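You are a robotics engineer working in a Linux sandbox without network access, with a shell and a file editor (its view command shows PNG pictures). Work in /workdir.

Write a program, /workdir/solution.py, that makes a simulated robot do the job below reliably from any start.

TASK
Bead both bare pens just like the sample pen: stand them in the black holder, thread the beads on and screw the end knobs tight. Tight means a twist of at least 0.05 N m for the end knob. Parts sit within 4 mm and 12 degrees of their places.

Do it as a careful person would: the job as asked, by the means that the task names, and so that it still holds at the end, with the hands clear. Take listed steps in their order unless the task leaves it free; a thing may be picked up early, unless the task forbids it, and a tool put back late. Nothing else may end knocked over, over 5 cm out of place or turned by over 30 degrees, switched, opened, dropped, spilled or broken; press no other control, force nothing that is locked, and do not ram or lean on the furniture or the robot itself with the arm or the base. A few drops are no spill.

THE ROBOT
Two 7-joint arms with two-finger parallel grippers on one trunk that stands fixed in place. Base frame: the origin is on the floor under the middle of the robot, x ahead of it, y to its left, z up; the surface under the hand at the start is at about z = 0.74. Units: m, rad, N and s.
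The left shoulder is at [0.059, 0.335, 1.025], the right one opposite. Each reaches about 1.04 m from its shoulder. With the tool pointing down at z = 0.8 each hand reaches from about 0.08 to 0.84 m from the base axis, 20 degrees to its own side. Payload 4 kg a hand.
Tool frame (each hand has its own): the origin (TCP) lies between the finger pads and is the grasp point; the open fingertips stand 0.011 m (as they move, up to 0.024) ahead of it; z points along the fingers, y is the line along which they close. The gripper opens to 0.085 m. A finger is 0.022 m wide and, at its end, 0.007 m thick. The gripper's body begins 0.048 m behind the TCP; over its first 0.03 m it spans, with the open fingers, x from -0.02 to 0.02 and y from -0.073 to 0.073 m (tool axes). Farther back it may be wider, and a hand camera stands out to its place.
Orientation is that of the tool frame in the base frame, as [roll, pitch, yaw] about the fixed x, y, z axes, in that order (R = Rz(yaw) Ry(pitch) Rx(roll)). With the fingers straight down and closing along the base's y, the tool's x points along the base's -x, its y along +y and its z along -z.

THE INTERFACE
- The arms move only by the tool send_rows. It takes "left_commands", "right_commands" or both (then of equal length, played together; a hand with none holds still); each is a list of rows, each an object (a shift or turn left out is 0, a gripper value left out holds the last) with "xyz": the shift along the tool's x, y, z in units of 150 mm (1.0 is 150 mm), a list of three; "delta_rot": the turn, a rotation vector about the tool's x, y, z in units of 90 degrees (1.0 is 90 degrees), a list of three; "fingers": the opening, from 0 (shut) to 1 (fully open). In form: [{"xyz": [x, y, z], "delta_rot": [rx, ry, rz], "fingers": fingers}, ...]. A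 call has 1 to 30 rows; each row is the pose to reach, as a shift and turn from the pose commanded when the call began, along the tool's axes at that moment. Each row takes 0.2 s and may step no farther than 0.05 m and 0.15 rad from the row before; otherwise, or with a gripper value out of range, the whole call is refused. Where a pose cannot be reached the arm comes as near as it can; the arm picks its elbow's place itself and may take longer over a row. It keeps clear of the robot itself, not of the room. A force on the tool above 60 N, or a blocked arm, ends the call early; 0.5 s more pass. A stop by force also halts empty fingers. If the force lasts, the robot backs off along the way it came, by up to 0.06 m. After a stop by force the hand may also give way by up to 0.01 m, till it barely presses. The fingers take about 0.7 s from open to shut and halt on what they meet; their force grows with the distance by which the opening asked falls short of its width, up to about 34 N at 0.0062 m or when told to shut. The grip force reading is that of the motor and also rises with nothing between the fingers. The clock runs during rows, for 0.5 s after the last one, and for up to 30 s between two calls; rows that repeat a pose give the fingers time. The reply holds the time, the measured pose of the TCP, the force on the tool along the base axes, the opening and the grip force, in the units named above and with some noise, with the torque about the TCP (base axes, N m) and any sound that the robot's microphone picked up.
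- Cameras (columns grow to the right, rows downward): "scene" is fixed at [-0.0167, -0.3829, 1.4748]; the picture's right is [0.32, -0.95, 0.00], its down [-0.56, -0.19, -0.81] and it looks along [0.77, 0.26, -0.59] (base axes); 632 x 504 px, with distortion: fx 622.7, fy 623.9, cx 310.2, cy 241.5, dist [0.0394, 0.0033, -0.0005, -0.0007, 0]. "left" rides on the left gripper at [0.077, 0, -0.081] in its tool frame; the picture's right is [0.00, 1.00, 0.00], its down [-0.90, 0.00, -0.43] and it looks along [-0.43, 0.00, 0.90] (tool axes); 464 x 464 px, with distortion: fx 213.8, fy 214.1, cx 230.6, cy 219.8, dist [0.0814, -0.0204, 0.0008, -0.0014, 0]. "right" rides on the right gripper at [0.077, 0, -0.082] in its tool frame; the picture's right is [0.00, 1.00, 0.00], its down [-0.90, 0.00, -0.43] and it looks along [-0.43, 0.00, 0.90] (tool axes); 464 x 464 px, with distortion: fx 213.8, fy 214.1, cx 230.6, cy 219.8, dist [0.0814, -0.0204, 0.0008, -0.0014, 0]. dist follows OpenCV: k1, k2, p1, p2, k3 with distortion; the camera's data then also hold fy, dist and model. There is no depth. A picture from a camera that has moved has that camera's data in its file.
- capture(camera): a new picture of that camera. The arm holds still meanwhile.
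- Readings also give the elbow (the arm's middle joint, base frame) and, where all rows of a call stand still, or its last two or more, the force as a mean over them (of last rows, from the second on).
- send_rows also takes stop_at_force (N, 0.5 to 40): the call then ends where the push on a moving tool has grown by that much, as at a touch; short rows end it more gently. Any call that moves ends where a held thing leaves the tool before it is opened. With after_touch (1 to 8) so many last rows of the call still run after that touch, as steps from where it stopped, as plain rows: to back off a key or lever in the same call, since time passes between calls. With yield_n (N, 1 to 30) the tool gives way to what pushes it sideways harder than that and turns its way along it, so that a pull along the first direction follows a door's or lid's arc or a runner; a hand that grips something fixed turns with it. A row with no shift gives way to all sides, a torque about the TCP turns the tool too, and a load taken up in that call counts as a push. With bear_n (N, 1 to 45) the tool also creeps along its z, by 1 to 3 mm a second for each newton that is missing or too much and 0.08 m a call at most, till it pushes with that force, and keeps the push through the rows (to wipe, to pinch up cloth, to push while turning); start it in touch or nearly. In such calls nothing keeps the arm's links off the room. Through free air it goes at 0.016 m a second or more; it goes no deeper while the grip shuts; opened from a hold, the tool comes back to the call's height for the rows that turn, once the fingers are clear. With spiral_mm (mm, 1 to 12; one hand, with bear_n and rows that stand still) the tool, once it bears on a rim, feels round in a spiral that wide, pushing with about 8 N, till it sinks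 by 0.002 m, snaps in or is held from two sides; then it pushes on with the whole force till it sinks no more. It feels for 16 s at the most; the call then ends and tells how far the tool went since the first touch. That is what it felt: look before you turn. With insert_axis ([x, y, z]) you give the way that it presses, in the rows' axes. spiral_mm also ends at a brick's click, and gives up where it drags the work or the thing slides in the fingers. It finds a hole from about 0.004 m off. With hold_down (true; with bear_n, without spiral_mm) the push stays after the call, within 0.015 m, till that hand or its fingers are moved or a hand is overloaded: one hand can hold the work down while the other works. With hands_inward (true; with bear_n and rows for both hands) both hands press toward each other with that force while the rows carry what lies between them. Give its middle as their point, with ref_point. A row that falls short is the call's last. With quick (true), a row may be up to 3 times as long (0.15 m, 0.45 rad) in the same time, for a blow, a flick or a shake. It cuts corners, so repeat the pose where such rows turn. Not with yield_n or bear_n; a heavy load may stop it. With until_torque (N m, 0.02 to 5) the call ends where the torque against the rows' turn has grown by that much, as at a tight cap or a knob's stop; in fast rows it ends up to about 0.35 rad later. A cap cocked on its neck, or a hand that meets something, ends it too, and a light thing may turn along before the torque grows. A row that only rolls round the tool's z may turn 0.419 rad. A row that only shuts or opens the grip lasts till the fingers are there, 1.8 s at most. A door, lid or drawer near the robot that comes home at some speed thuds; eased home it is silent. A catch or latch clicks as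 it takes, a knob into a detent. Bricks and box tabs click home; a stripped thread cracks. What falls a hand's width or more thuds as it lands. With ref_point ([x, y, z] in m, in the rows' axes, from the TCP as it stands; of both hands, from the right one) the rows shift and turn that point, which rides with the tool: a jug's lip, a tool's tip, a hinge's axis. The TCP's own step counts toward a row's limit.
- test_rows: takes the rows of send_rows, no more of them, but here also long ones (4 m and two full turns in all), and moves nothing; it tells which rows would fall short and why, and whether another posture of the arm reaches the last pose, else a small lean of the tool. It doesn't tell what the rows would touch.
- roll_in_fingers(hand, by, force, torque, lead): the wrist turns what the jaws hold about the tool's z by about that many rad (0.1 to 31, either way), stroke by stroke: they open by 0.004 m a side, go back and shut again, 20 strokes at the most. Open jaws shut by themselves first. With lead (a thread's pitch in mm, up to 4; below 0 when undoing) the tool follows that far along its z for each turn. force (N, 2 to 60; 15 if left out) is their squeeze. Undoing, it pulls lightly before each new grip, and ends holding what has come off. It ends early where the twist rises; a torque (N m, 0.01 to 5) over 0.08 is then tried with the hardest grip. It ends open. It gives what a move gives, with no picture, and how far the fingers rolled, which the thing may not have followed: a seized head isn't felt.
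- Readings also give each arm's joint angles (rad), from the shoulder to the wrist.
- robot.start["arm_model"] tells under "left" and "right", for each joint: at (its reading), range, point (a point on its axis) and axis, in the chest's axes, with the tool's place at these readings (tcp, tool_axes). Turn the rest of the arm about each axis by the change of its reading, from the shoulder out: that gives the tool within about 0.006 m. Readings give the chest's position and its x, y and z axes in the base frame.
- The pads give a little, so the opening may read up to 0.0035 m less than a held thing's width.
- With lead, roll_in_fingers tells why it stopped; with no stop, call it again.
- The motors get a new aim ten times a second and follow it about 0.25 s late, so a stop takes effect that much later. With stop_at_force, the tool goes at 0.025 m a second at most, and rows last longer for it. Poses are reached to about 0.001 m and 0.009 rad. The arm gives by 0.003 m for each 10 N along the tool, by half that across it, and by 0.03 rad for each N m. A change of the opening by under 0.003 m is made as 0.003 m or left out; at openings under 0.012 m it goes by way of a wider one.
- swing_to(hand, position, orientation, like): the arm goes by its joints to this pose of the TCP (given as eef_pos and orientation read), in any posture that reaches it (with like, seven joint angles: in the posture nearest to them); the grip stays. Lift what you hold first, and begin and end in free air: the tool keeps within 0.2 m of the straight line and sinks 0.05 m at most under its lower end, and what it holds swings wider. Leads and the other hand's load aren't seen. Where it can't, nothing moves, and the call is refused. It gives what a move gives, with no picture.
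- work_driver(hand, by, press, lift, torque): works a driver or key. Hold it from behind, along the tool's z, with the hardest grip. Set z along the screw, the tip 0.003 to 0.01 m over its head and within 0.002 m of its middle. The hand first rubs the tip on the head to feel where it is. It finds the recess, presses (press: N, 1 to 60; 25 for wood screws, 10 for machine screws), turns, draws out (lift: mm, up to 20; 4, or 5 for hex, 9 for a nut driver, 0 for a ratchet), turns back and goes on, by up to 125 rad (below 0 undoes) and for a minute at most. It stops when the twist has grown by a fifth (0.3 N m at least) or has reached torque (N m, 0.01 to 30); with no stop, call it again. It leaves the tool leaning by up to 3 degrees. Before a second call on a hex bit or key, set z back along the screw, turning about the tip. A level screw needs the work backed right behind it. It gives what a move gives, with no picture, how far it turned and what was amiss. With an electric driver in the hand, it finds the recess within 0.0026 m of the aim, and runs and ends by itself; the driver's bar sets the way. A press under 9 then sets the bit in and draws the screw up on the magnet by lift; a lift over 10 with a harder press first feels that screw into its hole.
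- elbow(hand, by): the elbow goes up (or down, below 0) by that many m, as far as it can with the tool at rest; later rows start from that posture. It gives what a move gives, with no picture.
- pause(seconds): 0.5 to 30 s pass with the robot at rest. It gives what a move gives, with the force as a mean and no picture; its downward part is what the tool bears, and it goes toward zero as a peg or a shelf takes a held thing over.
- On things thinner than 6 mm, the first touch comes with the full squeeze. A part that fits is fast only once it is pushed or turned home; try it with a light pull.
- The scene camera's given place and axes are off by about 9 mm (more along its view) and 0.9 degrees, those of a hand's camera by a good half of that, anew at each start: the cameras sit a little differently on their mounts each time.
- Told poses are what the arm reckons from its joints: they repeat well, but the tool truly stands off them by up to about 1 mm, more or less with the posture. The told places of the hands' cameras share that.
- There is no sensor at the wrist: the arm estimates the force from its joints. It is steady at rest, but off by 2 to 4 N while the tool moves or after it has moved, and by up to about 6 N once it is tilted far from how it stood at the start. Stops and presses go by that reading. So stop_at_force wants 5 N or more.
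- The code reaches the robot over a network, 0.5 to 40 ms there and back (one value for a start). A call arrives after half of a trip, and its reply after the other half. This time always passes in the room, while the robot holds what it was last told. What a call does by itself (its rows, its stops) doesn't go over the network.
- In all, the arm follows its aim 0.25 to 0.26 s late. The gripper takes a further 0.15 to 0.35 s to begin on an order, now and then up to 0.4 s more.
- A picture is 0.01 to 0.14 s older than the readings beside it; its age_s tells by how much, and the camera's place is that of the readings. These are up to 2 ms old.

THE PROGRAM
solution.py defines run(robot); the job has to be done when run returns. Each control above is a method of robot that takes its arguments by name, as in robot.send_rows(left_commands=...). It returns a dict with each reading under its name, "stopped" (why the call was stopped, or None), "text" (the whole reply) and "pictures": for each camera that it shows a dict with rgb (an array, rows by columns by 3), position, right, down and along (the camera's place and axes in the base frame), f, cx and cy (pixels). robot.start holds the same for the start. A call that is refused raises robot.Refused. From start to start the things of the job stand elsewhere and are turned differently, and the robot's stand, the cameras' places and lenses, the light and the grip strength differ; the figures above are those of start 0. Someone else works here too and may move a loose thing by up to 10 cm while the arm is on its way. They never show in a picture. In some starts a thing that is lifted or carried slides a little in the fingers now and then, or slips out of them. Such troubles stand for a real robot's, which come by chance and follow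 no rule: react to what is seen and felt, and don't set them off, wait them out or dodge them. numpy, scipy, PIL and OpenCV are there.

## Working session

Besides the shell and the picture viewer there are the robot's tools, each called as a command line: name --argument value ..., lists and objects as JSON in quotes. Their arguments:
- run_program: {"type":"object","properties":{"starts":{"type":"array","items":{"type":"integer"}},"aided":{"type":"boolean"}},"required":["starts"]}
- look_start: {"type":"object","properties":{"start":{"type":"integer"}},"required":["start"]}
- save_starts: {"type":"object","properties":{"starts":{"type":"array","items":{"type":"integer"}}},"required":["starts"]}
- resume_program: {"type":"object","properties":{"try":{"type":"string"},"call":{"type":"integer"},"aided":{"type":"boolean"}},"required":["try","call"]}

Start 0 reads:
clock: 0.0
left_eef_pos: [0.52, 0.1573, 1.0244]
left_orientation: [-3.138, 0.0, 3.14]
left_ft_force: [0.0, 0.0, 0.0]
left_wrist_torque: [0.0, 0.0, 0.0]
left_width: 0.0851
left_grasp_force: 0.0
left_joint angles: [-0.094, 0.571, -0.791, 1.319, 0.398, 1.408, 2.466]
left_elbow: [0.2819, 0.3581, 1.381]
right_eef_pos: [0.469, -0.2747, 1.0178]
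right_orientation: [-3.141, 0.002, 3.14]
right_ft_force: [0.0, 0.0, 0.0]
right_wrist_torque: [0.0, 0.0, 0.0]
right_width: 0.0851
right_grasp_force: 0.1
right_joint angles: [-0.684, 0.682, -1.44, 1.597, 0.681, 1.468, 2.339]
right_elbow: [0.2549, -0.503, 1.355]
chest position: [0.0001, 0.0002, 1.0247]
chest axes: [[1.0, -0.0004, 0.0], [0.0004, 1.0, 0.0], [0.0, 0.0, 1.0]]
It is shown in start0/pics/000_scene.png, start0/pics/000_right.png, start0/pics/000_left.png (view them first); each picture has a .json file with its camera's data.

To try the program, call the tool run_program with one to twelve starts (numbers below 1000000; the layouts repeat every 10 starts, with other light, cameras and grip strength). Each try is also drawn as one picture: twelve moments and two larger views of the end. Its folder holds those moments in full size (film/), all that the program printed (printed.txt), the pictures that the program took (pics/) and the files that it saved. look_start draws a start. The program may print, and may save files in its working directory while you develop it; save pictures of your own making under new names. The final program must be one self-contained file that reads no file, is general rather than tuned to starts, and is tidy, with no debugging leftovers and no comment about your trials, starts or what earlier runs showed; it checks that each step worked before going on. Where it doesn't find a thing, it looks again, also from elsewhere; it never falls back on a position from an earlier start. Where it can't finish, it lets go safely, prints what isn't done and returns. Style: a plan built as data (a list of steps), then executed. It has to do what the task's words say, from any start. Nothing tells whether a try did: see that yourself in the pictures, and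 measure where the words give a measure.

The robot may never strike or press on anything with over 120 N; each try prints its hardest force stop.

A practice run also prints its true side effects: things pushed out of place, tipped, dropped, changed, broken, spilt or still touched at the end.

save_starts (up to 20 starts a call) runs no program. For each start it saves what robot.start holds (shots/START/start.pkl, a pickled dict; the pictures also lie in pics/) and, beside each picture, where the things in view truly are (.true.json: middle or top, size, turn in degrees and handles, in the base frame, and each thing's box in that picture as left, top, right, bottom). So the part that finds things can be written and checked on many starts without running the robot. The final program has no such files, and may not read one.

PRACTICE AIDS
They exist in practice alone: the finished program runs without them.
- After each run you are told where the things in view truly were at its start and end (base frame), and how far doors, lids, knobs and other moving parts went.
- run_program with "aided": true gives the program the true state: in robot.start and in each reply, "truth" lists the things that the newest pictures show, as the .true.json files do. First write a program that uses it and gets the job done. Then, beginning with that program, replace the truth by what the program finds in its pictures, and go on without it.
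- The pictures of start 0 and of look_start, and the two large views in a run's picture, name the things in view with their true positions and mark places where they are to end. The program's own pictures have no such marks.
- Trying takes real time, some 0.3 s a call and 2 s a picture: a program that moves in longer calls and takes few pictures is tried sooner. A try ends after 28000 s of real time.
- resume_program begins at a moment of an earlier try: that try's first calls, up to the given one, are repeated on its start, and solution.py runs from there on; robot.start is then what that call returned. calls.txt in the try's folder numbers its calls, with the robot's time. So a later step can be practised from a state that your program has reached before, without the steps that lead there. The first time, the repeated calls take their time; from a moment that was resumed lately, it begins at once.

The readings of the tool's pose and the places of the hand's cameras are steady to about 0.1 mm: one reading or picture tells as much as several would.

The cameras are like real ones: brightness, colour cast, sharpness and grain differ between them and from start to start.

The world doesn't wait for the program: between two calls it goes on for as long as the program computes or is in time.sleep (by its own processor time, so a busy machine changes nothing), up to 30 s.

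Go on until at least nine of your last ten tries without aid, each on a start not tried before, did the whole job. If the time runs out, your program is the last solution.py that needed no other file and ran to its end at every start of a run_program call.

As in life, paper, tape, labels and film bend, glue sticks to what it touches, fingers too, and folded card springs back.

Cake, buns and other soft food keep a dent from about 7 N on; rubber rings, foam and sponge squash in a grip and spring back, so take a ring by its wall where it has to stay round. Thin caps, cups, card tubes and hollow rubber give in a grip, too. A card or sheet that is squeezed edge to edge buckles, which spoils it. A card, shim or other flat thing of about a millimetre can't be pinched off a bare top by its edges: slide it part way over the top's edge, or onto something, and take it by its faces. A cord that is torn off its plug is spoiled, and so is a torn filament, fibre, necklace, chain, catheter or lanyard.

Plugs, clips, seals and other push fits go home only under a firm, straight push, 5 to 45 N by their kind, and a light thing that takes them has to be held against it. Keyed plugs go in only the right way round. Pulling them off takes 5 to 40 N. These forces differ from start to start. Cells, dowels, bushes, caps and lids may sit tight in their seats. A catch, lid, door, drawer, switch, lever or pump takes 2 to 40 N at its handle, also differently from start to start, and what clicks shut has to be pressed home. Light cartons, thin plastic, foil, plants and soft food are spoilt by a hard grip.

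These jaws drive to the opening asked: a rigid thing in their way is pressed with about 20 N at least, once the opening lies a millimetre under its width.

```bash
cd /workdir; ls -laR . | head -50; cat start0/pics/*.json; nproc; free -g; python3 -V
```

```text
.:
total 16
drwxr-xr-x  4 agent agent 4096 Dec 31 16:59 .
drwxr-xr-x 22 root  root  4096 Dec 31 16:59 ..
drwxr-xr-x  2 agent agent 4096 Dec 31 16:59 pics
drwxr-xr-x  3 agent agent 4096 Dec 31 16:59 start0

./pics:
total 8
drwxr-xr-x 2 agent agent 4096 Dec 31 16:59 .
drwxr-xr-x 4 agent agent 4096 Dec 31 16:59 ..

./start0:
total 12
drwxr-xr-x 3 agent agent 4096 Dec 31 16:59 .
drwxr-xr-x 4 agent agent 4096 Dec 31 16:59 ..
drwxr-xr-x 2 agent agent 4096 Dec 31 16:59 pics

./start0/pics:
total 968
drwxr-xr-x 2 agent agent   4096 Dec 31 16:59 .
drwxr-xr-x 3 agent agent   4096 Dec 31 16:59 ..
-rw-r--r-- 1 agent agent    276 Jan  1  1970 000_left.json
-rw-r--r-- 1 agent agent 269954 Jan  1  1970 000_left.png
-rw-r--r-- 1 agent agent    277 Jan  1  1970 000_right.json
-rw-r--r-- 1 agent agent 256685 Jan  1  1970 000_right.png
-rw-r--r-- 1 agent agent    276 Jan  1  1970 000_scene.json
-rw-r--r-- 1 agent agent 439347 Jan  1  1970 000_scene.png
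{"position": [0.4429, 0.1578, 1.1066], "right": [0.0021, 1.0, -0.0026], "down": [0.9021, -0.0007, 0.4315], "along": [0.4315, -0.0032, -0.9021], "f": 213.8, "cx": 230.6, "cy": 219.8, "fy": 214.1, "dist": [0.0814, -0.0204, 0.0008, -0.0014, 0], "model": "radial", "age_s": 0.033}{"position": [0.3921, -0.2741, 1.0985], "right": [0.0021, 1.0, -0.0004], "down": [0.9019, -0.0018, 0.4319], "along": [0.4319, -0.0012, -0.9019], "f": 213.8, "cx": 230.6, "cy": 219.8, "fy": 214.1, "dist": [0.0814, -0.0204, 0.0008, -0.0014, 0], "model": "radial", "age_s": 0.049}{"position": [-0.0167, -0.3829, 1.4748], "right": [0.3236, -0.9462, 0.0], "down": [-0.5555, -0.19, -0.8095], "along": [0.766, 0.2619, -0.5871], "f": 622.7, "cx": 310.2, "cy": 241.5, "fy": 623.9, "dist": [0.0394, 0.0033, -0.0005, -0.0007, 0], "model": "radial", "age_s": 0.053}2
               total        used        free      shared  buff/cache   available
Mem:               3           0           3           0           0           3
Swap:              0           0           0
Python 3.13.15
```

View /workdir/start0/pics/000_scene.png

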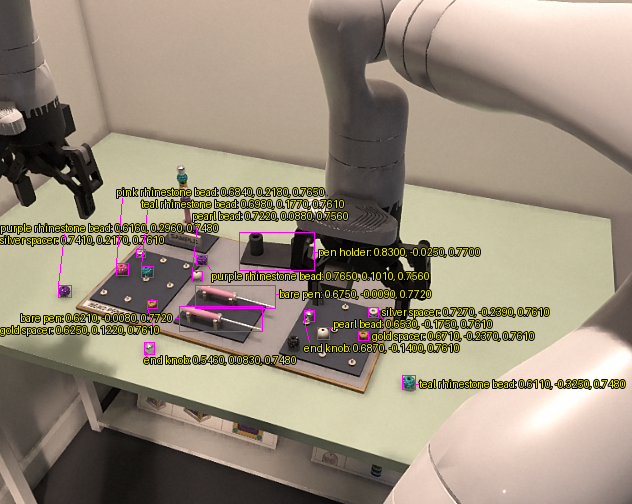

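View /workdir/start0/pics/000_right.png

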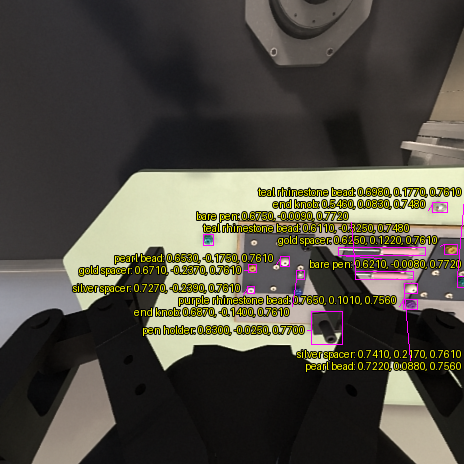

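View /workdir/start0/pics/000_left.png

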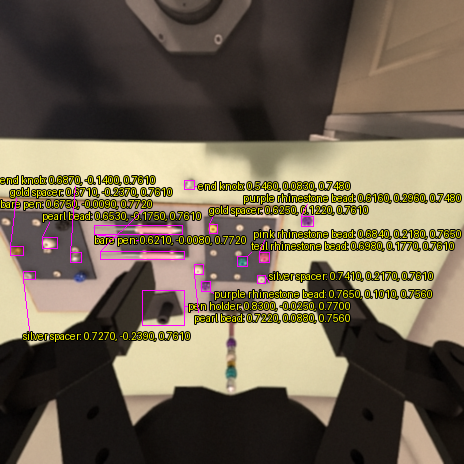

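save_starts --starts '[0,1,2,3,4,5,6,7,8,9,10,11,12,13,14,15,16,17,18,19]'

```text
shots/0: start.pkl, pics/000_scene.true.json, pics/000_right.true.json, pics/000_left.true.json
shots/1: start.pkl, pics/000_scene.true.json, pics/000_right.true.json, pics/000_left.true.json
shots/2: start.pkl, pics/000_scene.true.json, pics/000_right.true.json, pics/000_left.true.json
shots/3: start.pkl, pics/000_scene.true.json, pics/000_right.true.json, pics/000_left.true.json
shots/4: start.pkl, pics/000_scene.true.json, pics/000_right.true.json, pics/000_left.true.json
shots/5: start.pkl, pics/000_scene.true.json, pics/000_right.true.json, pics/000_left.true.json
shots/6: start.pkl, pics/000_scene.true.json, pics/000_right.true.json, pics/000_left.true.json
shots/7: start.pkl, pics/000_scene.true.json, pics/000_right.true.json, pics/000_left.true.json
shots/8: start.pkl, pics/000_scene.true.json, pics/000_right.true.json, pics/000_left.true.json
shots/9: start.pkl, pics/000_scene.true.json, pics/000_right.true.json, pics/000_left.true.json
shots/10: start.pkl, pics/000_scene.true.json, pics/000_right.true.json, pics/000_left.true.json
shots/11: start.pkl, pics/000_scene.true.json, pics/000_right.true.json, pics/000_left.true.json
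shots/12: start.pkl, pics/000_scene.true.json, pics/000_right.true.json, pics/000_left.true.json
shots/13: start.pkl, pics/000_scene.true.json, pics/000_right.true.json, pics/000_left.true.json
shots/14: start.pkl, pics/000_scene.true.json, pics/000_right.true.json, pics/000_left.true.json
shots/15: start.pkl, pics/000_scene.true.json, pics/000_right.true.json, pics/000_left.true.json
shots/16: start.pkl, pics/000_scene.true.json, pics/000_right.true.json, pics/000_left.true.json
shots/17: start.pkl, pics/000_scene.true.json, pics/000_right.true.json, pics/000_left.true.json
shots/18: start.pkl, pics/000_scene.true.json, pics/000_right.true.json, pics/000_left.true.json
shots/19: start.pkl, pics/000_scene.true.json, pics/000_right.true.json, pics/000_left.true.json
```

```bash
cd /workdir; ls -R shots/0; cat shots/0/pics/000_scene.true.json; echo; python3 -c "
import pickle
d=pickle.load(open('shots/0/start.pkl','rb'))
for k,v in d.items():
    if k=='pictures':
        for c,p in v.items(): print(c,{a:(b if a!='rgb' else b.shape) for a,b in p.items()})
    else: print(k,v)
"; pip list 2>/dev/null
```

```text
shots/0:
pics
start.pkl

shots/0/pics:
000_left.json
000_left.png
000_left.true.json
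000_right.json
000_right.png
000_right.true.json
000_scene.json
000_scene.png
000_scene.true.json
{"time_s": 0.0, "things": [{"name": "pen holder", "centre": [0.83, -0.025, 0.77], "size": [0.13, 0.07, 0.044], "yaw": 100.0, "tilt": 0, "foot_top_z": [0.748, 0.792], "box": [239, 232, 314, 270]}, {"name": "bare pen", "centre": [0.621, -0.008, 0.772], "size": [0.012, 0.012, 0.15], "yaw": -2.0, "tilt": 90, "foot_top_z": [0.766, 0.778], "box": [179, 306, 262, 331]}, {"name": "purple rhinestone bead", "centre": [0.765, 0.101, 0.756], "size": [0.019, 0.019, 0.016], "yaw": 57.0, "tilt": 0, "foot_top_z": [0.748, 0.764], "box": [196, 255, 207, 265]}, {"name": "silver spacer", "centre": [0.741, 0.217, 0.761], "size": [0.015, 0.015, 0.008], "yaw": 178.0, "tilt": 0, "foot_top_z": [0.757, 0.765], "box": [136, 249, 145, 257]}, {"name": "pearl bead", "centre": [0.653, -0.175, 0.761], "size": [0.019, 0.019, 0.016], "yaw": 165.0, "tilt": 0, "foot_top_z": [0.753, 0.769], "box": [317, 327, 329, 339]}, {"name": "gold spacer", "centre": [0.625, 0.122, 0.761], "size": [0.015, 0.015, 0.008], "yaw": 178.0, "tilt": 0, "foot_top_z": [0.757, 0.765], "box": [147, 300, 157, 308]}, {"name": "teal rhinestone bead", "centre": [0.611, -0.325, 0.748], "size": [0.019, 0.019, 0.016], "yaw": 110.0, "tilt": 0, "foot_top_z": [0.74, 0.756], "box": [402, 375, 415, 389]}, {"name": "bare pen", "centre": [0.675, -0.009, 0.772], "size": [0.012, 0.012, 0.15], "yaw": -2.0, "tilt": 90, "foot_top_z": [0.766, 0.778], "box": [195, 285, 275, 308]}, {"name": "purple rhinestone bead", "centre": [0.616, 0.296, 0.748], "size": [0.019, 0.019, 0.016], "yaw": -53.0, "tilt": 0, "foot_top_z": [0.74, 0.756], "box": [58, 285, 71, 297]}, {"name": "silver spacer", "centre": [0.727, -0.239, 0.761], "size": [0.015, 0.015, 0.008], "yaw": 178.0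, "tilt": 0, "foot_top_z": [0.757, 0.765], "box": [368, 307, 378, 317]}, {"name": "pearl bead", "centre": [0.722, 0.088, 0.756], "size": [0.019, 0.019, 0.016], "yaw": 131.0, "tilt": 0, "foot_top_z": [0.748, 0.764], "box": [192, 271, 202, 281]}, {"name": "gold spacer", "centre": [0.671, -0.237, 0.761], "size": [0.015, 0.015, 0.008], "yaw": 178.0, "tilt": 0, "foot_top_z": [0.757, 0.765], "box": [358, 331, 368, 340]}, {"name": "teal rhinestone bead", "centre": [0.698, 0.177, 0.761], "size": [0.019, 0.019, 0.016], "yaw": 93.0, "tilt": 0, "foot_top_z": [0.753, 0.769], "box": [141, 266, 153, 277]}, {"name": "end knob", "centre": [0.687, -0.14, 0.761], "size": [0.016, 0.016, 0.016], "yaw": 134.0, "tilt": 0, "foot_top_z": [0.753, 0.769], "box": [304, 310, 314, 321]}, {"name": "end knob", "centre": [0.546, 0.083, 0.748], "size": [0.016, 0.016, 0.016], "yaw": -150.0, "tilt": 0, "foot_top_z": [0.74, 0.756], "box": [144, 342, 154, 354]}, {"name": "pink rhinestone bead", "centre": [0.684, 0.218, 0.765], "size": [0.019, 0.019, 0.016], "yaw": 178.0, "tilt": 0, "foot_top_z": [0.757, 0.773], "box": [116, 263, 128, 275]}]}
stopped None
text clock: 0.0
left_eef_pos: [0.52, 0.1573, 1.0244]
left_orientation: [-3.138, 0.0, 3.14]
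left_ft_force: [0.0, 0.0, 0.0]
left_wrist_torque: [0.0, 0.0, 0.0]
left_width: 0.0851
left_grasp_force: 0.0
left_joint angles: [-0.094, 0.571, -0.791, 1.319, 0.398, 1.408, 2.466]
left_elbow: [0.2819, 0.3581, 1.381]
right_eef_pos: [0.469, -0.2747, 1.0178]
right_orientation: [-3.141, 0.002, 3.14]
right_ft_force: [0.0, 0.0, 0.0]
right_wrist_torque: [0.0, 0.0, 0.0]
right_width: 0.0851
right_grasp_force: 0.1
right_joint angles: [-0.684, 0.682, -1.44, 1.597, 0.681, 1.468, 2.339]
right_elbow: [0.2549, -0.503, 1.355]
chest position: [0.0001, 0.0002, 1.0247]
chest axes: [[1.0, -0.0004, 0.0], [0.0004, 1.0, 0.0], [0.0, 0.0, 1.0]]
clock 0.0
left_eef_pos [0.52, 0.1573, 1.0244]
left_orientation [-3.138, 0.0, 3.14]
left_ft_force [0.0, 0.0, 0.0]
left_wrist_torque [0.0, 0.0, 0.0]
left_width 0.0851
left_grasp_force 0.0
left_joint angles [-0.094, 0.571, -0.791, 1.319, 0.398, 1.408, 2.466]
left_elbow [0.2819, 0.3581, 1.381]
right_eef_pos [0.469, -0.2747, 1.0178]
right_orientation [-3.141, 0.002, 3.14]
right_ft_force [0.0, 0.0, 0.0]
right_wrist_torque [0.0, 0.0, 0.0]
right_width 0.0851
right_grasp_force 0.1
right_joint angles [-0.684, 0.682, -1.44, 1.597, 0.681, 1.468, 2.339]
right_elbow [0.2549, -0.503, 1.355]
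chest position [0.0001, 0.0002, 1.0247]
chest axes [[1.0, -0.0004, 0.0], [0.0004, 1.0, 0.0], [0.0, 0.0, 1.0]]
scene {'position': array([-0.0167, -0.3829,  1.4748]), 'right': array([ 0.3236, -0.9462,  0.    ]), 'down': array([-0.5555, -0.19  , -0.8095]), 'along': array([ 0.766 ,  0.2619, -0.5871]), 'f': 622.7, 'cx': 310.2, 'cy': 241.5, 'fy': 623.9, 'dist': array([ 0.0394,  0.0033, -0.0005, -0.0007,  0.    ]), 'model': 'radial', 'age_s': 0.053, 'rgb': (504, 632, 3)}
right {'position': array([ 0.3921, -0.2741,  1.0985]), 'right': array([ 2.1e-03,  1.0e+00, -4.0e-04]), 'down': array([ 0.9019, -0.0018,  0.4319]), 'along': array([ 0.4319, -0.0012, -0.9019]), 'f': 213.8, 'cx': 230.6, 'cy': 219.8, 'fy': 214.1, 'dist': array([ 0.0814, -0.0204,  0.0008, -0.0014,  0.    ]), 'model': 'radial', 'age_s': 0.049, 'rgb': (464, 464, 3)}
left {'position': array([0.4429, 0.1578, 1.1066]), 'right': array([ 0.0021,  1.    , -0.0026]), 'down': array([ 9.021e-01, -7.000e-04,  4.315e-01]), 'along': array([ 0.4315, -0.0032, -0.9021]), 'f': 213.8, 'cx': 230.6, 'cy': 219.8, 'fy': 214.1, 'dist': array([ 0.0814, -0.0204,  0.0008, -0.0014,  0.    ]), 'model': 'radial', 'age_s': 0.033, 'rgb': (464, 464, 3)}
arm_model {'left': {'at': [-0.09425, 0.57037, -0.79098, 1.32017, 0.39741, 1.40918, 2.46528], 'range': [[-3.05433, 3.05433], [-2.19911, 2.19911], [-3.05433, 3.05433], [0.03491, 2.53073], [-3.05433, 3.05433], [-2.04204, 2.04204], [-3.05433, 3.05433]], 'point': [[0.06, 0.33, -0.1284], [0.0595, 0.3353, 0.0], [0.172, 0.3524, 0.1771], [0.2817, 0.3583, 0.3566], [0.4386, 0.2244, 0.3259], [0.5199, 0.1586, 0.3091], [0.5198, 0.158, 0.1416]], 'axis': [[0.0, 0.0, -1.0], [-0.0941, 0.9956, 0.0], [0.5375, 0.0508, 0.8417], [0.5297, 0.7563, -0.3839], [0.7689, -0.6193, -0.1591], [0.627, 0.779, -0.002], [0.0002, -0.0027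, -1.0]], 'slides': [False, False, False, False, False, False, False], 'tcp': [0.5199, 0.1577, -0.0004], 'tool_axes': [[-1.0, 0.0014, -0.0002], [0.0014, 1.0, -0.0027], [0.0002, -0.0027, -1.0]]}, 'right': {'at': [-0.68452, 0.68242, -1.44025, 1.59645, 0.6805, 1.46817, 2.33874], 'range': [[-3.05433, 3.05433], [-2.19911, 2.19911], [-3.05433, 3.05433], [0.03491, 2.53073], [-3.05433, 3.05433], [-2.04204, 2.04204], [-3.05433, 3.05433]], 'point': [[0.06, -0.33, -0.1284], [0.0566, -0.3342, 0.0], [0.1554, -0.423, 0.1633], [0.2549, -0.5031, 0.3305], [0.3959, -0.3505, 0.3133], [0.4691, -0.2747, 0.3024], [0.4691, -0.2746, 0.135]], 'axis': [[0.0, 0.0, 1.0], [0.6322, 0.7748, 0.0], [-0.4886, 0.3987, -0.7761], [-0.5139, 0.5873, 0.6253], [-0.6923, -0.7144, 0.102], [-0.7182, 0.6959, -0.0008], [-0.0009, 0.0003, 1.0]], 'slides': [False, False, False, False, False, False, False], 'tcp': [0.4693, -0.2747, -0.0071], 'tool_axes': [[-1.0, 0.0016, -0.0009], [0.0016, 1.0, -0.0003], [0.0009, -0.0003, -1.0]]}}
```

```bash
cd /workdir; mkdir -p v; python3 -c "
from PIL import Image
import pickle
ims=[Image.fromarray(pickle.load(open(f'shots/{s}/start.pkl','rb'))['scene']['rgb']) if 'scene' in pickle.load(open(f'shots/{s}/start.pkl','rb')) else Image.fromarray(pickle.load(open(f'shots/{s}/start.pkl','rb'))['pictures']['scene']['rgb']) for s in range(10)]
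for k in range(2):
  W=Image.new('RGB',(632*3,504*2))
  for i,im in enumerate(ims[k*6:k*6+6]): W.paste(im,((i%3)*632,(i//3)*504))
  W.save(f'v/sc{k}.png')
ims[0].crop((40,140,440,420)).resize((1600,1120),Image.LANCZOS).save('v/z0.png')
"
```

```text
(no output)
```

View /workdir/v/sc0.png

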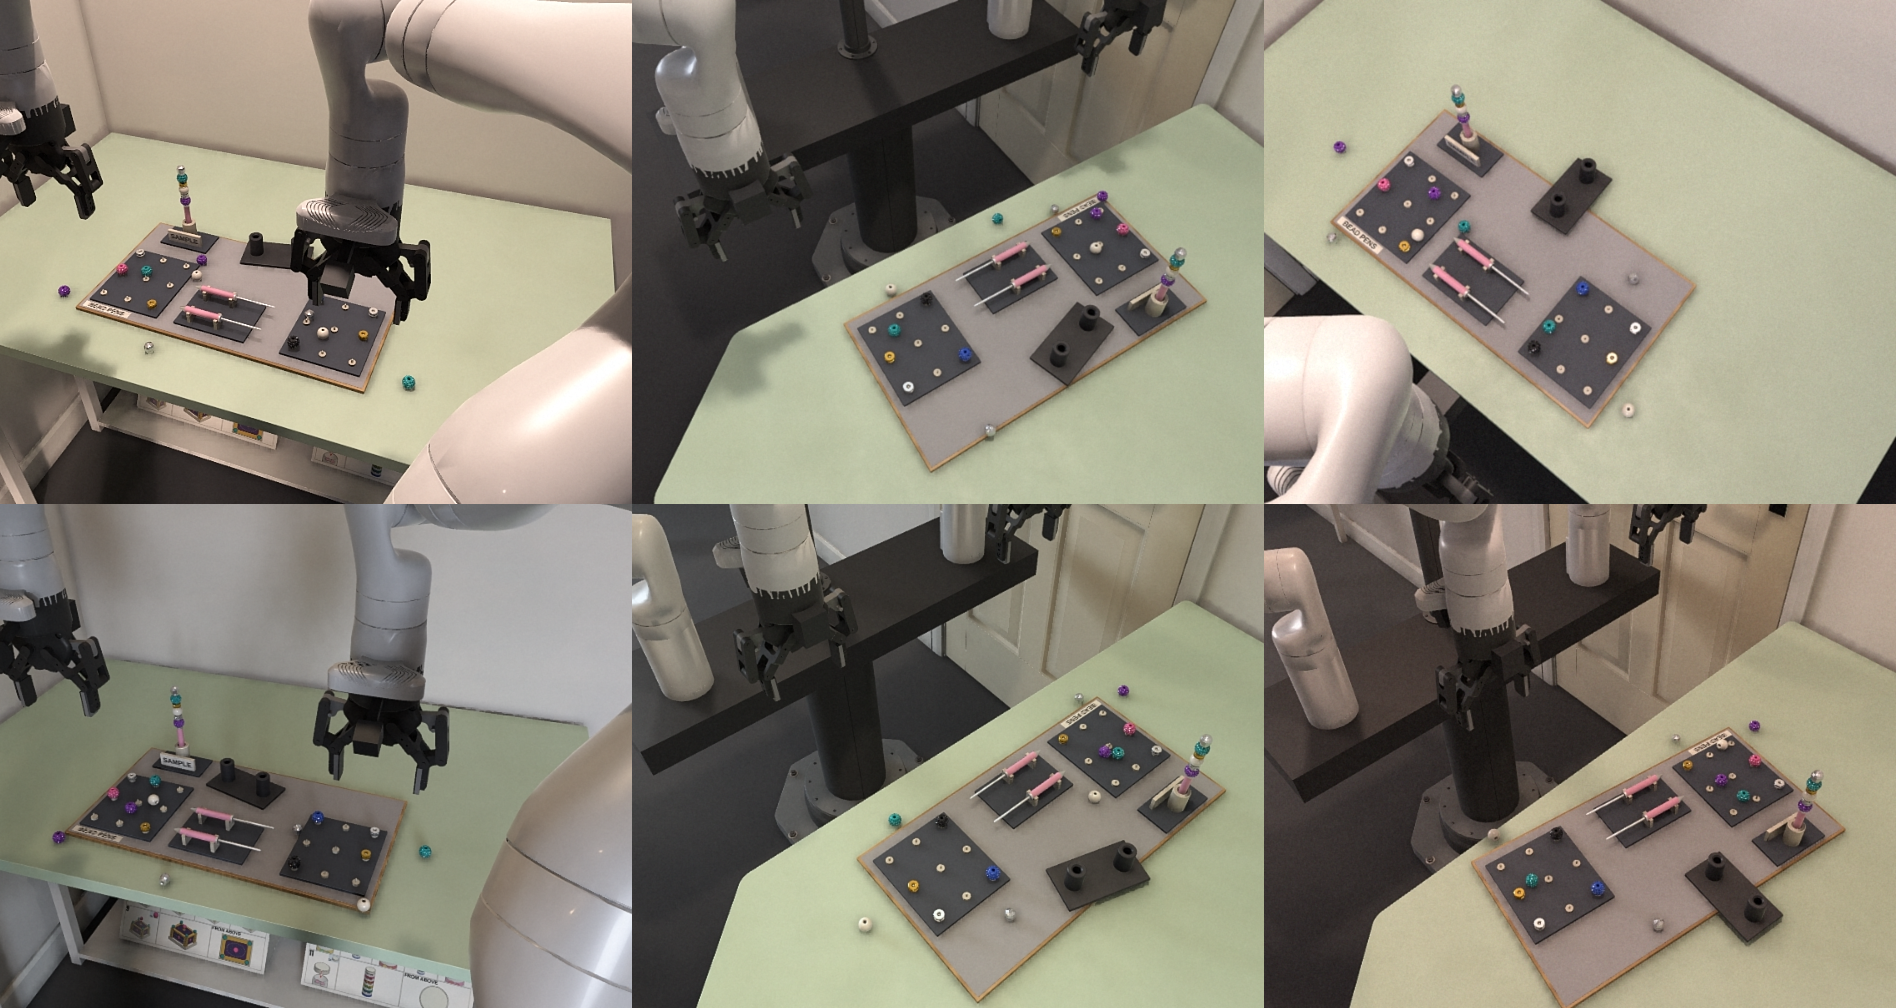

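View /workdir/v/z0.png

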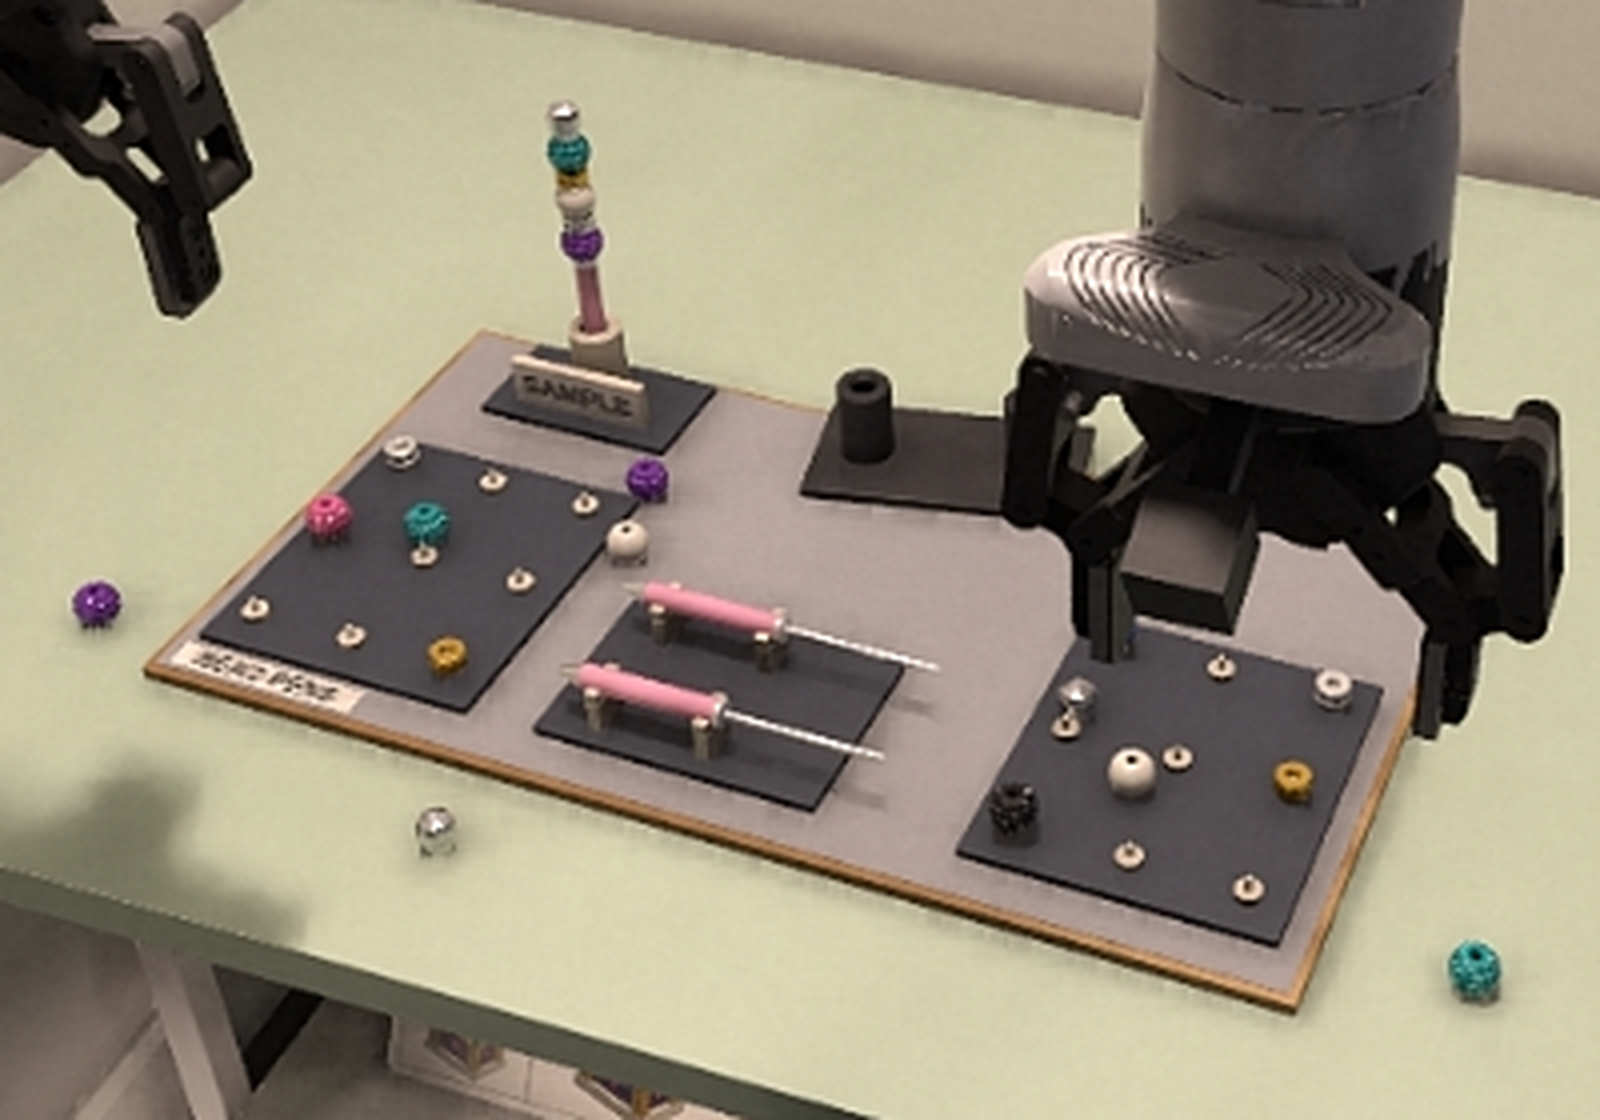

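View /workdir/v/sc1.png

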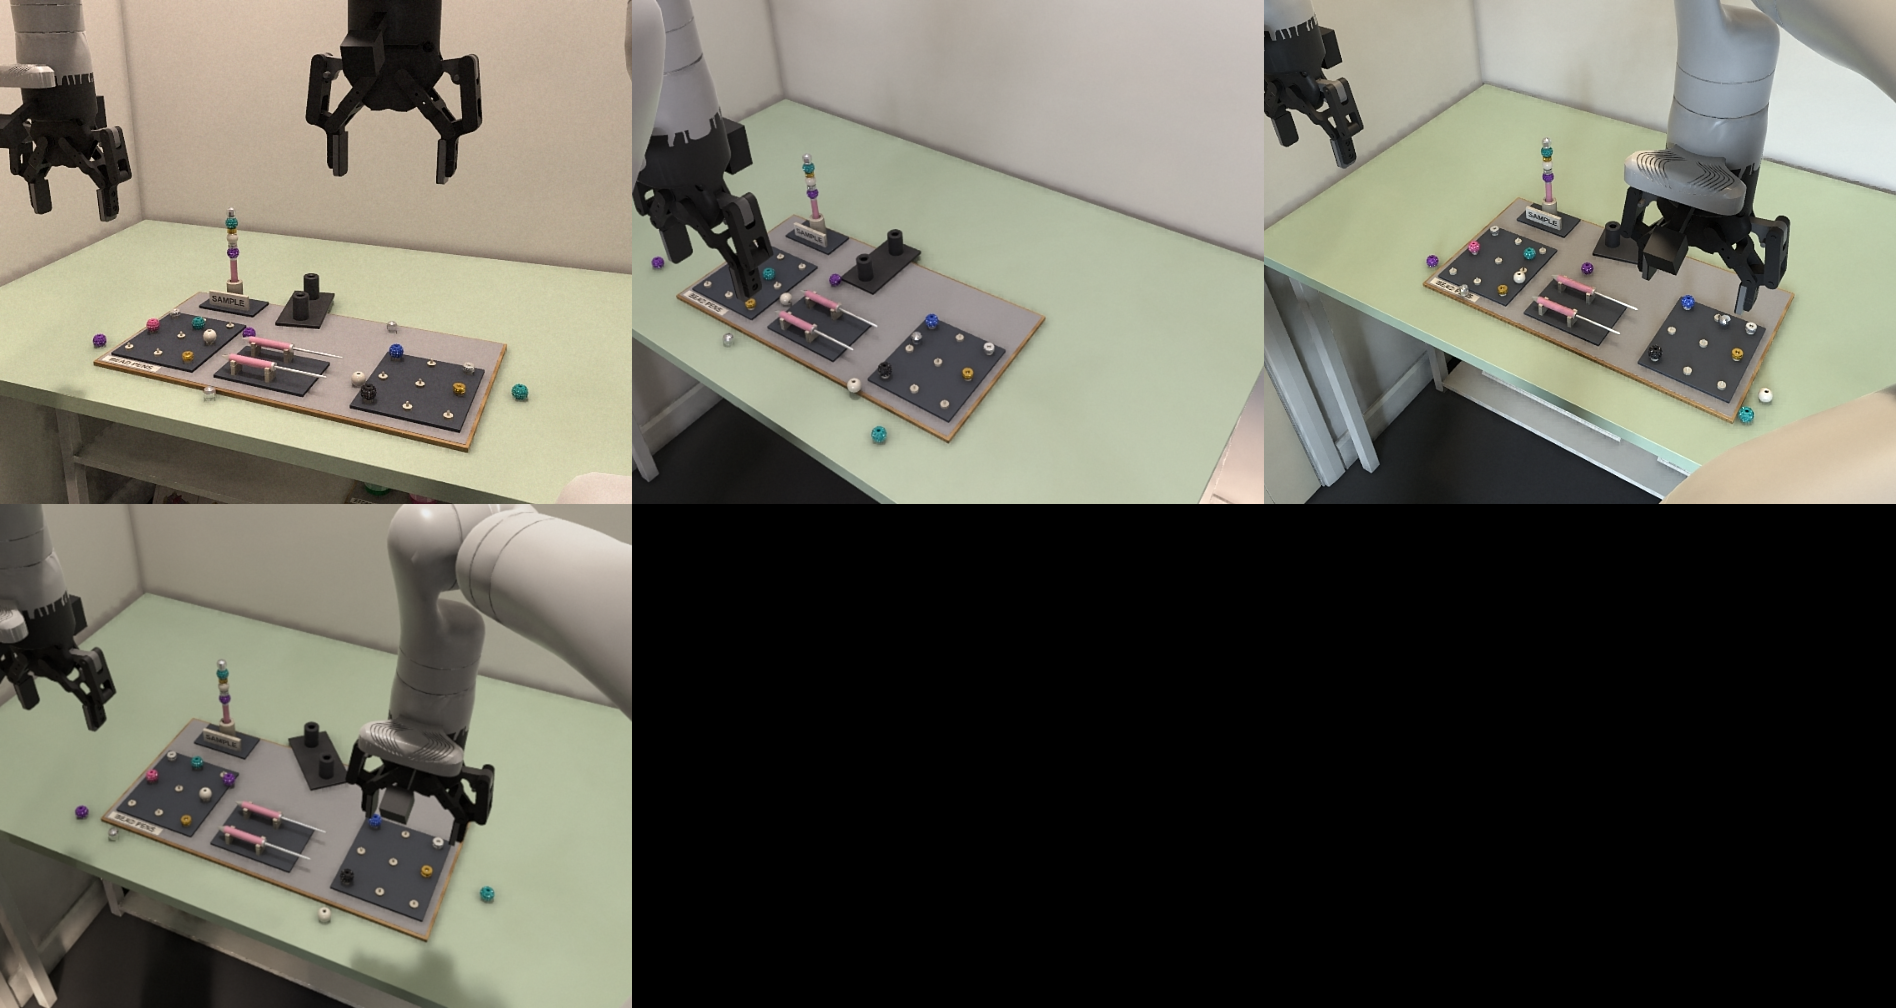

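```bash
cd /workdir; mkdir -p dev; cat > dev/base0.py <<'EOF'
import numpy as np, cv2, pickle, time
from scipy.spatial.transform import Rotation as Rot

def Rz(a): return Rot.from_euler('z',a).as_matrix()
def Ry(a): return Rot.from_euler('y',a).as_matrix()
def Rx(a): return Rot.from_euler('x',a).as_matrix()
DOWN=np.diag([-1.,1.,-1.])
def down(yaw=0.,pitch=0.):
    return Rz(yaw)@DOWN@Ry(pitch)

class Bot:
    def __init__(s,robot):
        s.r=robot; s.last=dict(robot.start); s.log=[]
        s.cmd={h:s.pose(h) for h in ('left','right')}
    def pose(s,h):
        return np.array(s.last[h+'_eef_pos']),Rot.from_euler('xyz',s.last[h+'_orientation']).as_matrix()
    def upd(s,rep):
        s.last.update(rep); return rep
    def move(s,h,p,R=None,fingers=None,step=0.045,rstep=0.14,hold=0,**kw):
        p0,R0=s.cmd[h]
        R=R0 if R is None else R
        p=np.array(p,float)
        rv=Rot.from_matrix(R0.T@R).as_rotvec()
        n=max(1,int(np.ceil(max(np.linalg.norm(p-p0)/step,np.linalg.norm(rv)/rstep))))
        poses=[(p0+(p-p0)*i/n,R0@Rot.from_rotvec(rv*i/n).as_matrix()) for i in range(1,n+1)]
        poses+=[poses[-1]]*hold
        while poses:
            ch,poses=poses[:30],poses[30:]
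            p0,R0=s.cmd[h]
            rows=[]
            for q,Q in ch:
                row={'xyz':list(R0.T@(q-p0)/0.15),'delta_rot':list(Rot.from_matrix(R0.T@Q).as_rotvec()/(np.pi/2))}
                if fingers is not None: row['fingers']=fingers
                rows.append(row)
            rep=s.upd(s.r.send_rows(**{h+'_commands':rows},**kw))
            s.cmd[h]=ch[-1]
            if rep['stopped']:
                s.cmd[h]=s.pose(h); break
        return rep
    def grip(s,h,w,n=1):
        return s.upd(s.r.send_rows(**{h+'_commands':[{'fingers':min(1,w/0.085)}]*n}))
    def snap(s,c,tag=''):
        rep=s.upd(s.r.capture(camera=c))
        pic=dict(rep['pictures'][c]); pic['tag']=tag; pic['cam']=c
        pic['state']={k:v for k,v in s.last.items() if k not in('pictures','text','arm_model')}
        s.log.append(pic); return pic
    def save(s,name='log.pkl'):
        pickle.dump(s.log,open(name,'wb'))
EOF
cat > dev/e1.py <<'EOF'
def run(robot):
    b=Bot(robot)
    t=time.time()
    r=b.move('left',[0.68,0.17,0.90],down())
    print(time.time()-t); print(r['text']); print(r.keys(), list(r['pictures'].keys()))
    p=b.snap('left','board'); print(time.time()-t); print(b.last['text'])
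    r=b.move('left',[0.70,0.177,0.80],down()); print(np.array(r['left_eef_pos'])-b.cmd['left'][0], r['left_orientation'])
    b.snap('left','teal')
    b.move('left',[0.65,0.0,0.83],down()); b.snap('left','pens')
    b.move('left',[0.56,0.083,0.83],down());
    b.move('left',[0.56,0.083,0.77],down()); b.snap('left','knob')
    b.move('left',[0.56,0.083,0.85],down());
    b.move('left',[0.72,0.17,0.85],down(0,-0.8)); b.snap('left','sample')
    b.move('left',[0.6,0.3,1.0],down());
    b.move('right',[0.70,-0.19,0.86],down()); b.snap('right','rboard')
    b.move('right',[0.82,-0.025,0.84],down(0,-0.3)); b.snap('right','holder')
    print(b.last['text'])
    b.grip('right',0.019); b.snap('right','holder')
    print(b.last['text'])
    b.save()
EOF
cat dev/base0.py dev/e1.py > solution.py
```

```text
(no output)
```

run_program --starts '[0]' --aided true

```text
start 0: the program ran to its end; ended at 25 s after 19 calls; force stops 0; side effects: none; picture: runs/002_start0/film.png
truly, at the start (base frame, m): pen holder middle [0.83, -0.025, 0.77], turned 100.0 degrees; bare pen middle [0.621, -0.008, 0.772], turned -2.0 degrees; purple rhinestone bead middle [0.765, 0.101, 0.756], turned 57.0 degrees; silver spacer middle [0.741, 0.217, 0.761], turned 178.0 degrees; pearl bead middle [0.653, -0.175, 0.761], turned 165.0 degrees; gold spacer middle [0.625, 0.122, 0.761], turned 178.0 degrees; teal rhinestone bead middle [0.611, -0.325, 0.748], turned 110.0 degrees; bare pen middle [0.675, -0.009, 0.772], turned -2.0 degrees; purple rhinestone bead middle [0.616, 0.296, 0.748], turned -53.0 degrees; silver spacer middle [0.727, -0.239, 0.761], turned 178.0 degrees; pearl bead middle [0.722, 0.088, 0.756], turned 131.0 degrees; gold spacer middle [0.671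, -0.237, 0.761], turned 178.0 degrees; teal rhinestone bead middle [0.698, 0.177, 0.761], turned 93.0 degrees; end knob middle [0.687, -0.14, 0.761], turned 134.0 degrees; end knob middle [0.546, 0.083, 0.748], turned -150.0 degrees; pink rhinestone bead middle [0.684, 0.218, 0.765], turned 178.0 degrees
truly, at the end (base frame, m): pen holder middle [0.83, -0.025, 0.77], turned 100.0 degrees; bare pen middle [0.621, -0.008, 0.772], turned -2.0 degrees; purple rhinestone bead middle [0.765, 0.101, 0.756], turned 57.0 degrees; silver spacer middle [0.741, 0.217, 0.761], turned 178.0 degrees; pearl bead middle [0.653, -0.175, 0.761], turned 165.0 degrees; gold spacer middle [0.625, 0.122, 0.761], turned 178.0 degrees; teal rhinestone bead middle [0.611, -0.325, 0.748], turned 110.0 degrees; bare pen middle [0.675, -0.009, 0.772], turned -2.0 degrees; purple rhinestone bead middle [0.616, 0.296, 0.748], turned -53.0 degrees; silver spacer middle [0.727, -0.239, 0.761], turned 178.0 degrees; pearl bead middle [0.722, 0.088, 0.756], turned 131.0 degrees; gold spacer middle [0.671, -0.237, 0.761], turned 178.0 degrees; teal rhinestone bead middle [0.698, 0.177, 0.761], turned 93.0 degrees; end knob middle [0.546, 0.083, 0.748], turned -150.0 degrees; pen parts board middle [0.715, -0.011, 0.744], turned -92.0 degrees; blue rhinestone bead middle [0.73, -0.141, 0.765], turned 178.0 degrees
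0.8669042587280273
clock: 1.6
left_eef_pos: [0.6802, 0.1704, 0.9002]
left_orientation: [3.141, -0.002, 3.139]
left_ft_force: [-1.1, 0.4, -0.4]
left_wrist_torque: [-0.16, -0.11, 0.19]
left_width: 0.0851
left_grasp_force: 0.1
left_joint angles: [0.023, 1.004, -0.663, 0.859, 0.552, 1.419, 2.628]
left_elbow: [0.413, 0.3289, 1.254]
right_eef_pos: [0.469, -0.2748, 1.0178]
right_orientation: [-3.141, 0.002, 3.14]
right_ft_force: [-1.2, -1.2, -0.6]
right_wrist_torque: [0.18, -0.21, -0.04]
right_width: 0.0851
right_grasp_force: 0.0
right_joint angles: [-0.686, 0.681, -1.44, 1.597, 0.681, 1.468, 2.339]
right_elbow: [0.2541, -0.5028, 1.356]
left joints allow a turn about the tool's z of: [0.524, -6.283]
chest position: [0.0001, 0.0002, 1.0247]
chest axes: [[1.0, 0.0, 0.0], [0.0, 1.0, 0.0], [0.0, 0.0, 1.0]]
dict_keys(['stopped', 'text', 'clock', 'left_eef_pos', 'left_orientation', 'left_ft_force', 'left_wrist_torque', 'left_width', 'left_grasp_force', 'left_joint angles', 'left_elbow', 'right_eef_pos', 'right_orientation', 'right_ft_force', 'right_wrist_torque', 'right_width', 'right_grasp_force', 'right_joint angles', 'right_elbow', "left joints allow a turn about the tool's z of", 'chest position', 'chest axes', 'truth', 'pictures']) []
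1.312694787979126
taken
[ 0.0004  0.0008 -0.0003] [-3.141, 0.002, 3.141]
taken
taken
```

```bash
cd /workdir; ls -R runs/002_start0 | head -50; cat runs/002_start0/calls.txt; cat > dev/sheet.py <<'EOF'
import sys,pickle,numpy as np,cv2
from PIL import Image
def sheet(ims,out,cols=3,scale=1.0,labels=None):
    ims=[cv2.resize(np.ascontiguousarray(i),None,fx=scale,fy=scale,interpolation=cv2.INTER_CUBIC) for i in ims]
    h=max(i.shape[0] for i in ims); w=max(i.shape[1] for i in ims)
    rows=(len(ims)+cols-1)//cols
    W=np.zeros((rows*h,cols*w,3),np.uint8)
    for k,i in enumerate(ims):
        if i.ndim==2: i=np.dstack([i]*3)
        i=i.copy()
        if labels: cv2.putText(i,str(labels[k]),(3,12),cv2.FONT_HERSHEY_SIMPLEX,0.42,(255,255,0),1,cv2.LINE_AA)
        W[k//cols*h:k//cols*h+i.shape[0],k%cols*w:k%cols*w+i.shape[1]]=i
    Image.fromarray(W).save(out)
if __name__=='__main__':
    L=pickle.load(open(sys.argv[1],'rb'))
    idx=eval(sys.argv[2]) if len(sys.argv)>2 else range(len(L))
    sc=float(sys.argv[3]) if len(sys.argv)>3 else 1
    cols=int(sys.argv[4]) if len(sys.argv)>4 else 3
    sheet([L[i]['rgb'] for i in idx],'/workdir/v/s.png',cols,sc,[f"{i} {L[i]['tag']}" for i in idx])
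EOF
python3 dev/sheet.py runs/002_start0/log.pkl "range(8)" 1.0 4
```

```text
runs/002_start0:
calls.txt
film
film.png
log.pkl
pics
printed.txt
solution.py

runs/002_start0/film:
00_0s.png
01_0s.png
02_5s.png
03_5s.png
04_11s.png
05_11s.png
06_18s.png
07_18s.png
08_25s.png
09_25s.png
10_25s.png
11_25s.png

runs/002_start0/pics:
000_left.json
000_left.png
000_right.json
000_right.png
000_scene.json
000_scene.png
002_left.json
002_left.png
004_left.json
004_left.png
007_left.json
007_left.png
010_left.json
010_left.png
014_left.json
014_left.png
018_right.json
018_right.png
020_right.json
020_right.png
023_right.json
023_right.png
1 1.6 s send_rows
2 1.6 s capture
3 2.9 s send_rows
4 2.9 s capture
5 5.2 s send_rows
6 5.2 s capture
7 7.2 s send_rows
8 8.9 s send_rows
9 8.9 s capture
10 10.6 s send_rows
11 13.7 s send_rows
12 13.8 s capture
13 18.1 s send_rows
14 20.8 s send_rows
15 20.8 s capture
16 22.8 s send_rows
17 22.9 s capture
18 25.2 s send_rows
19 25.2 s capture
```

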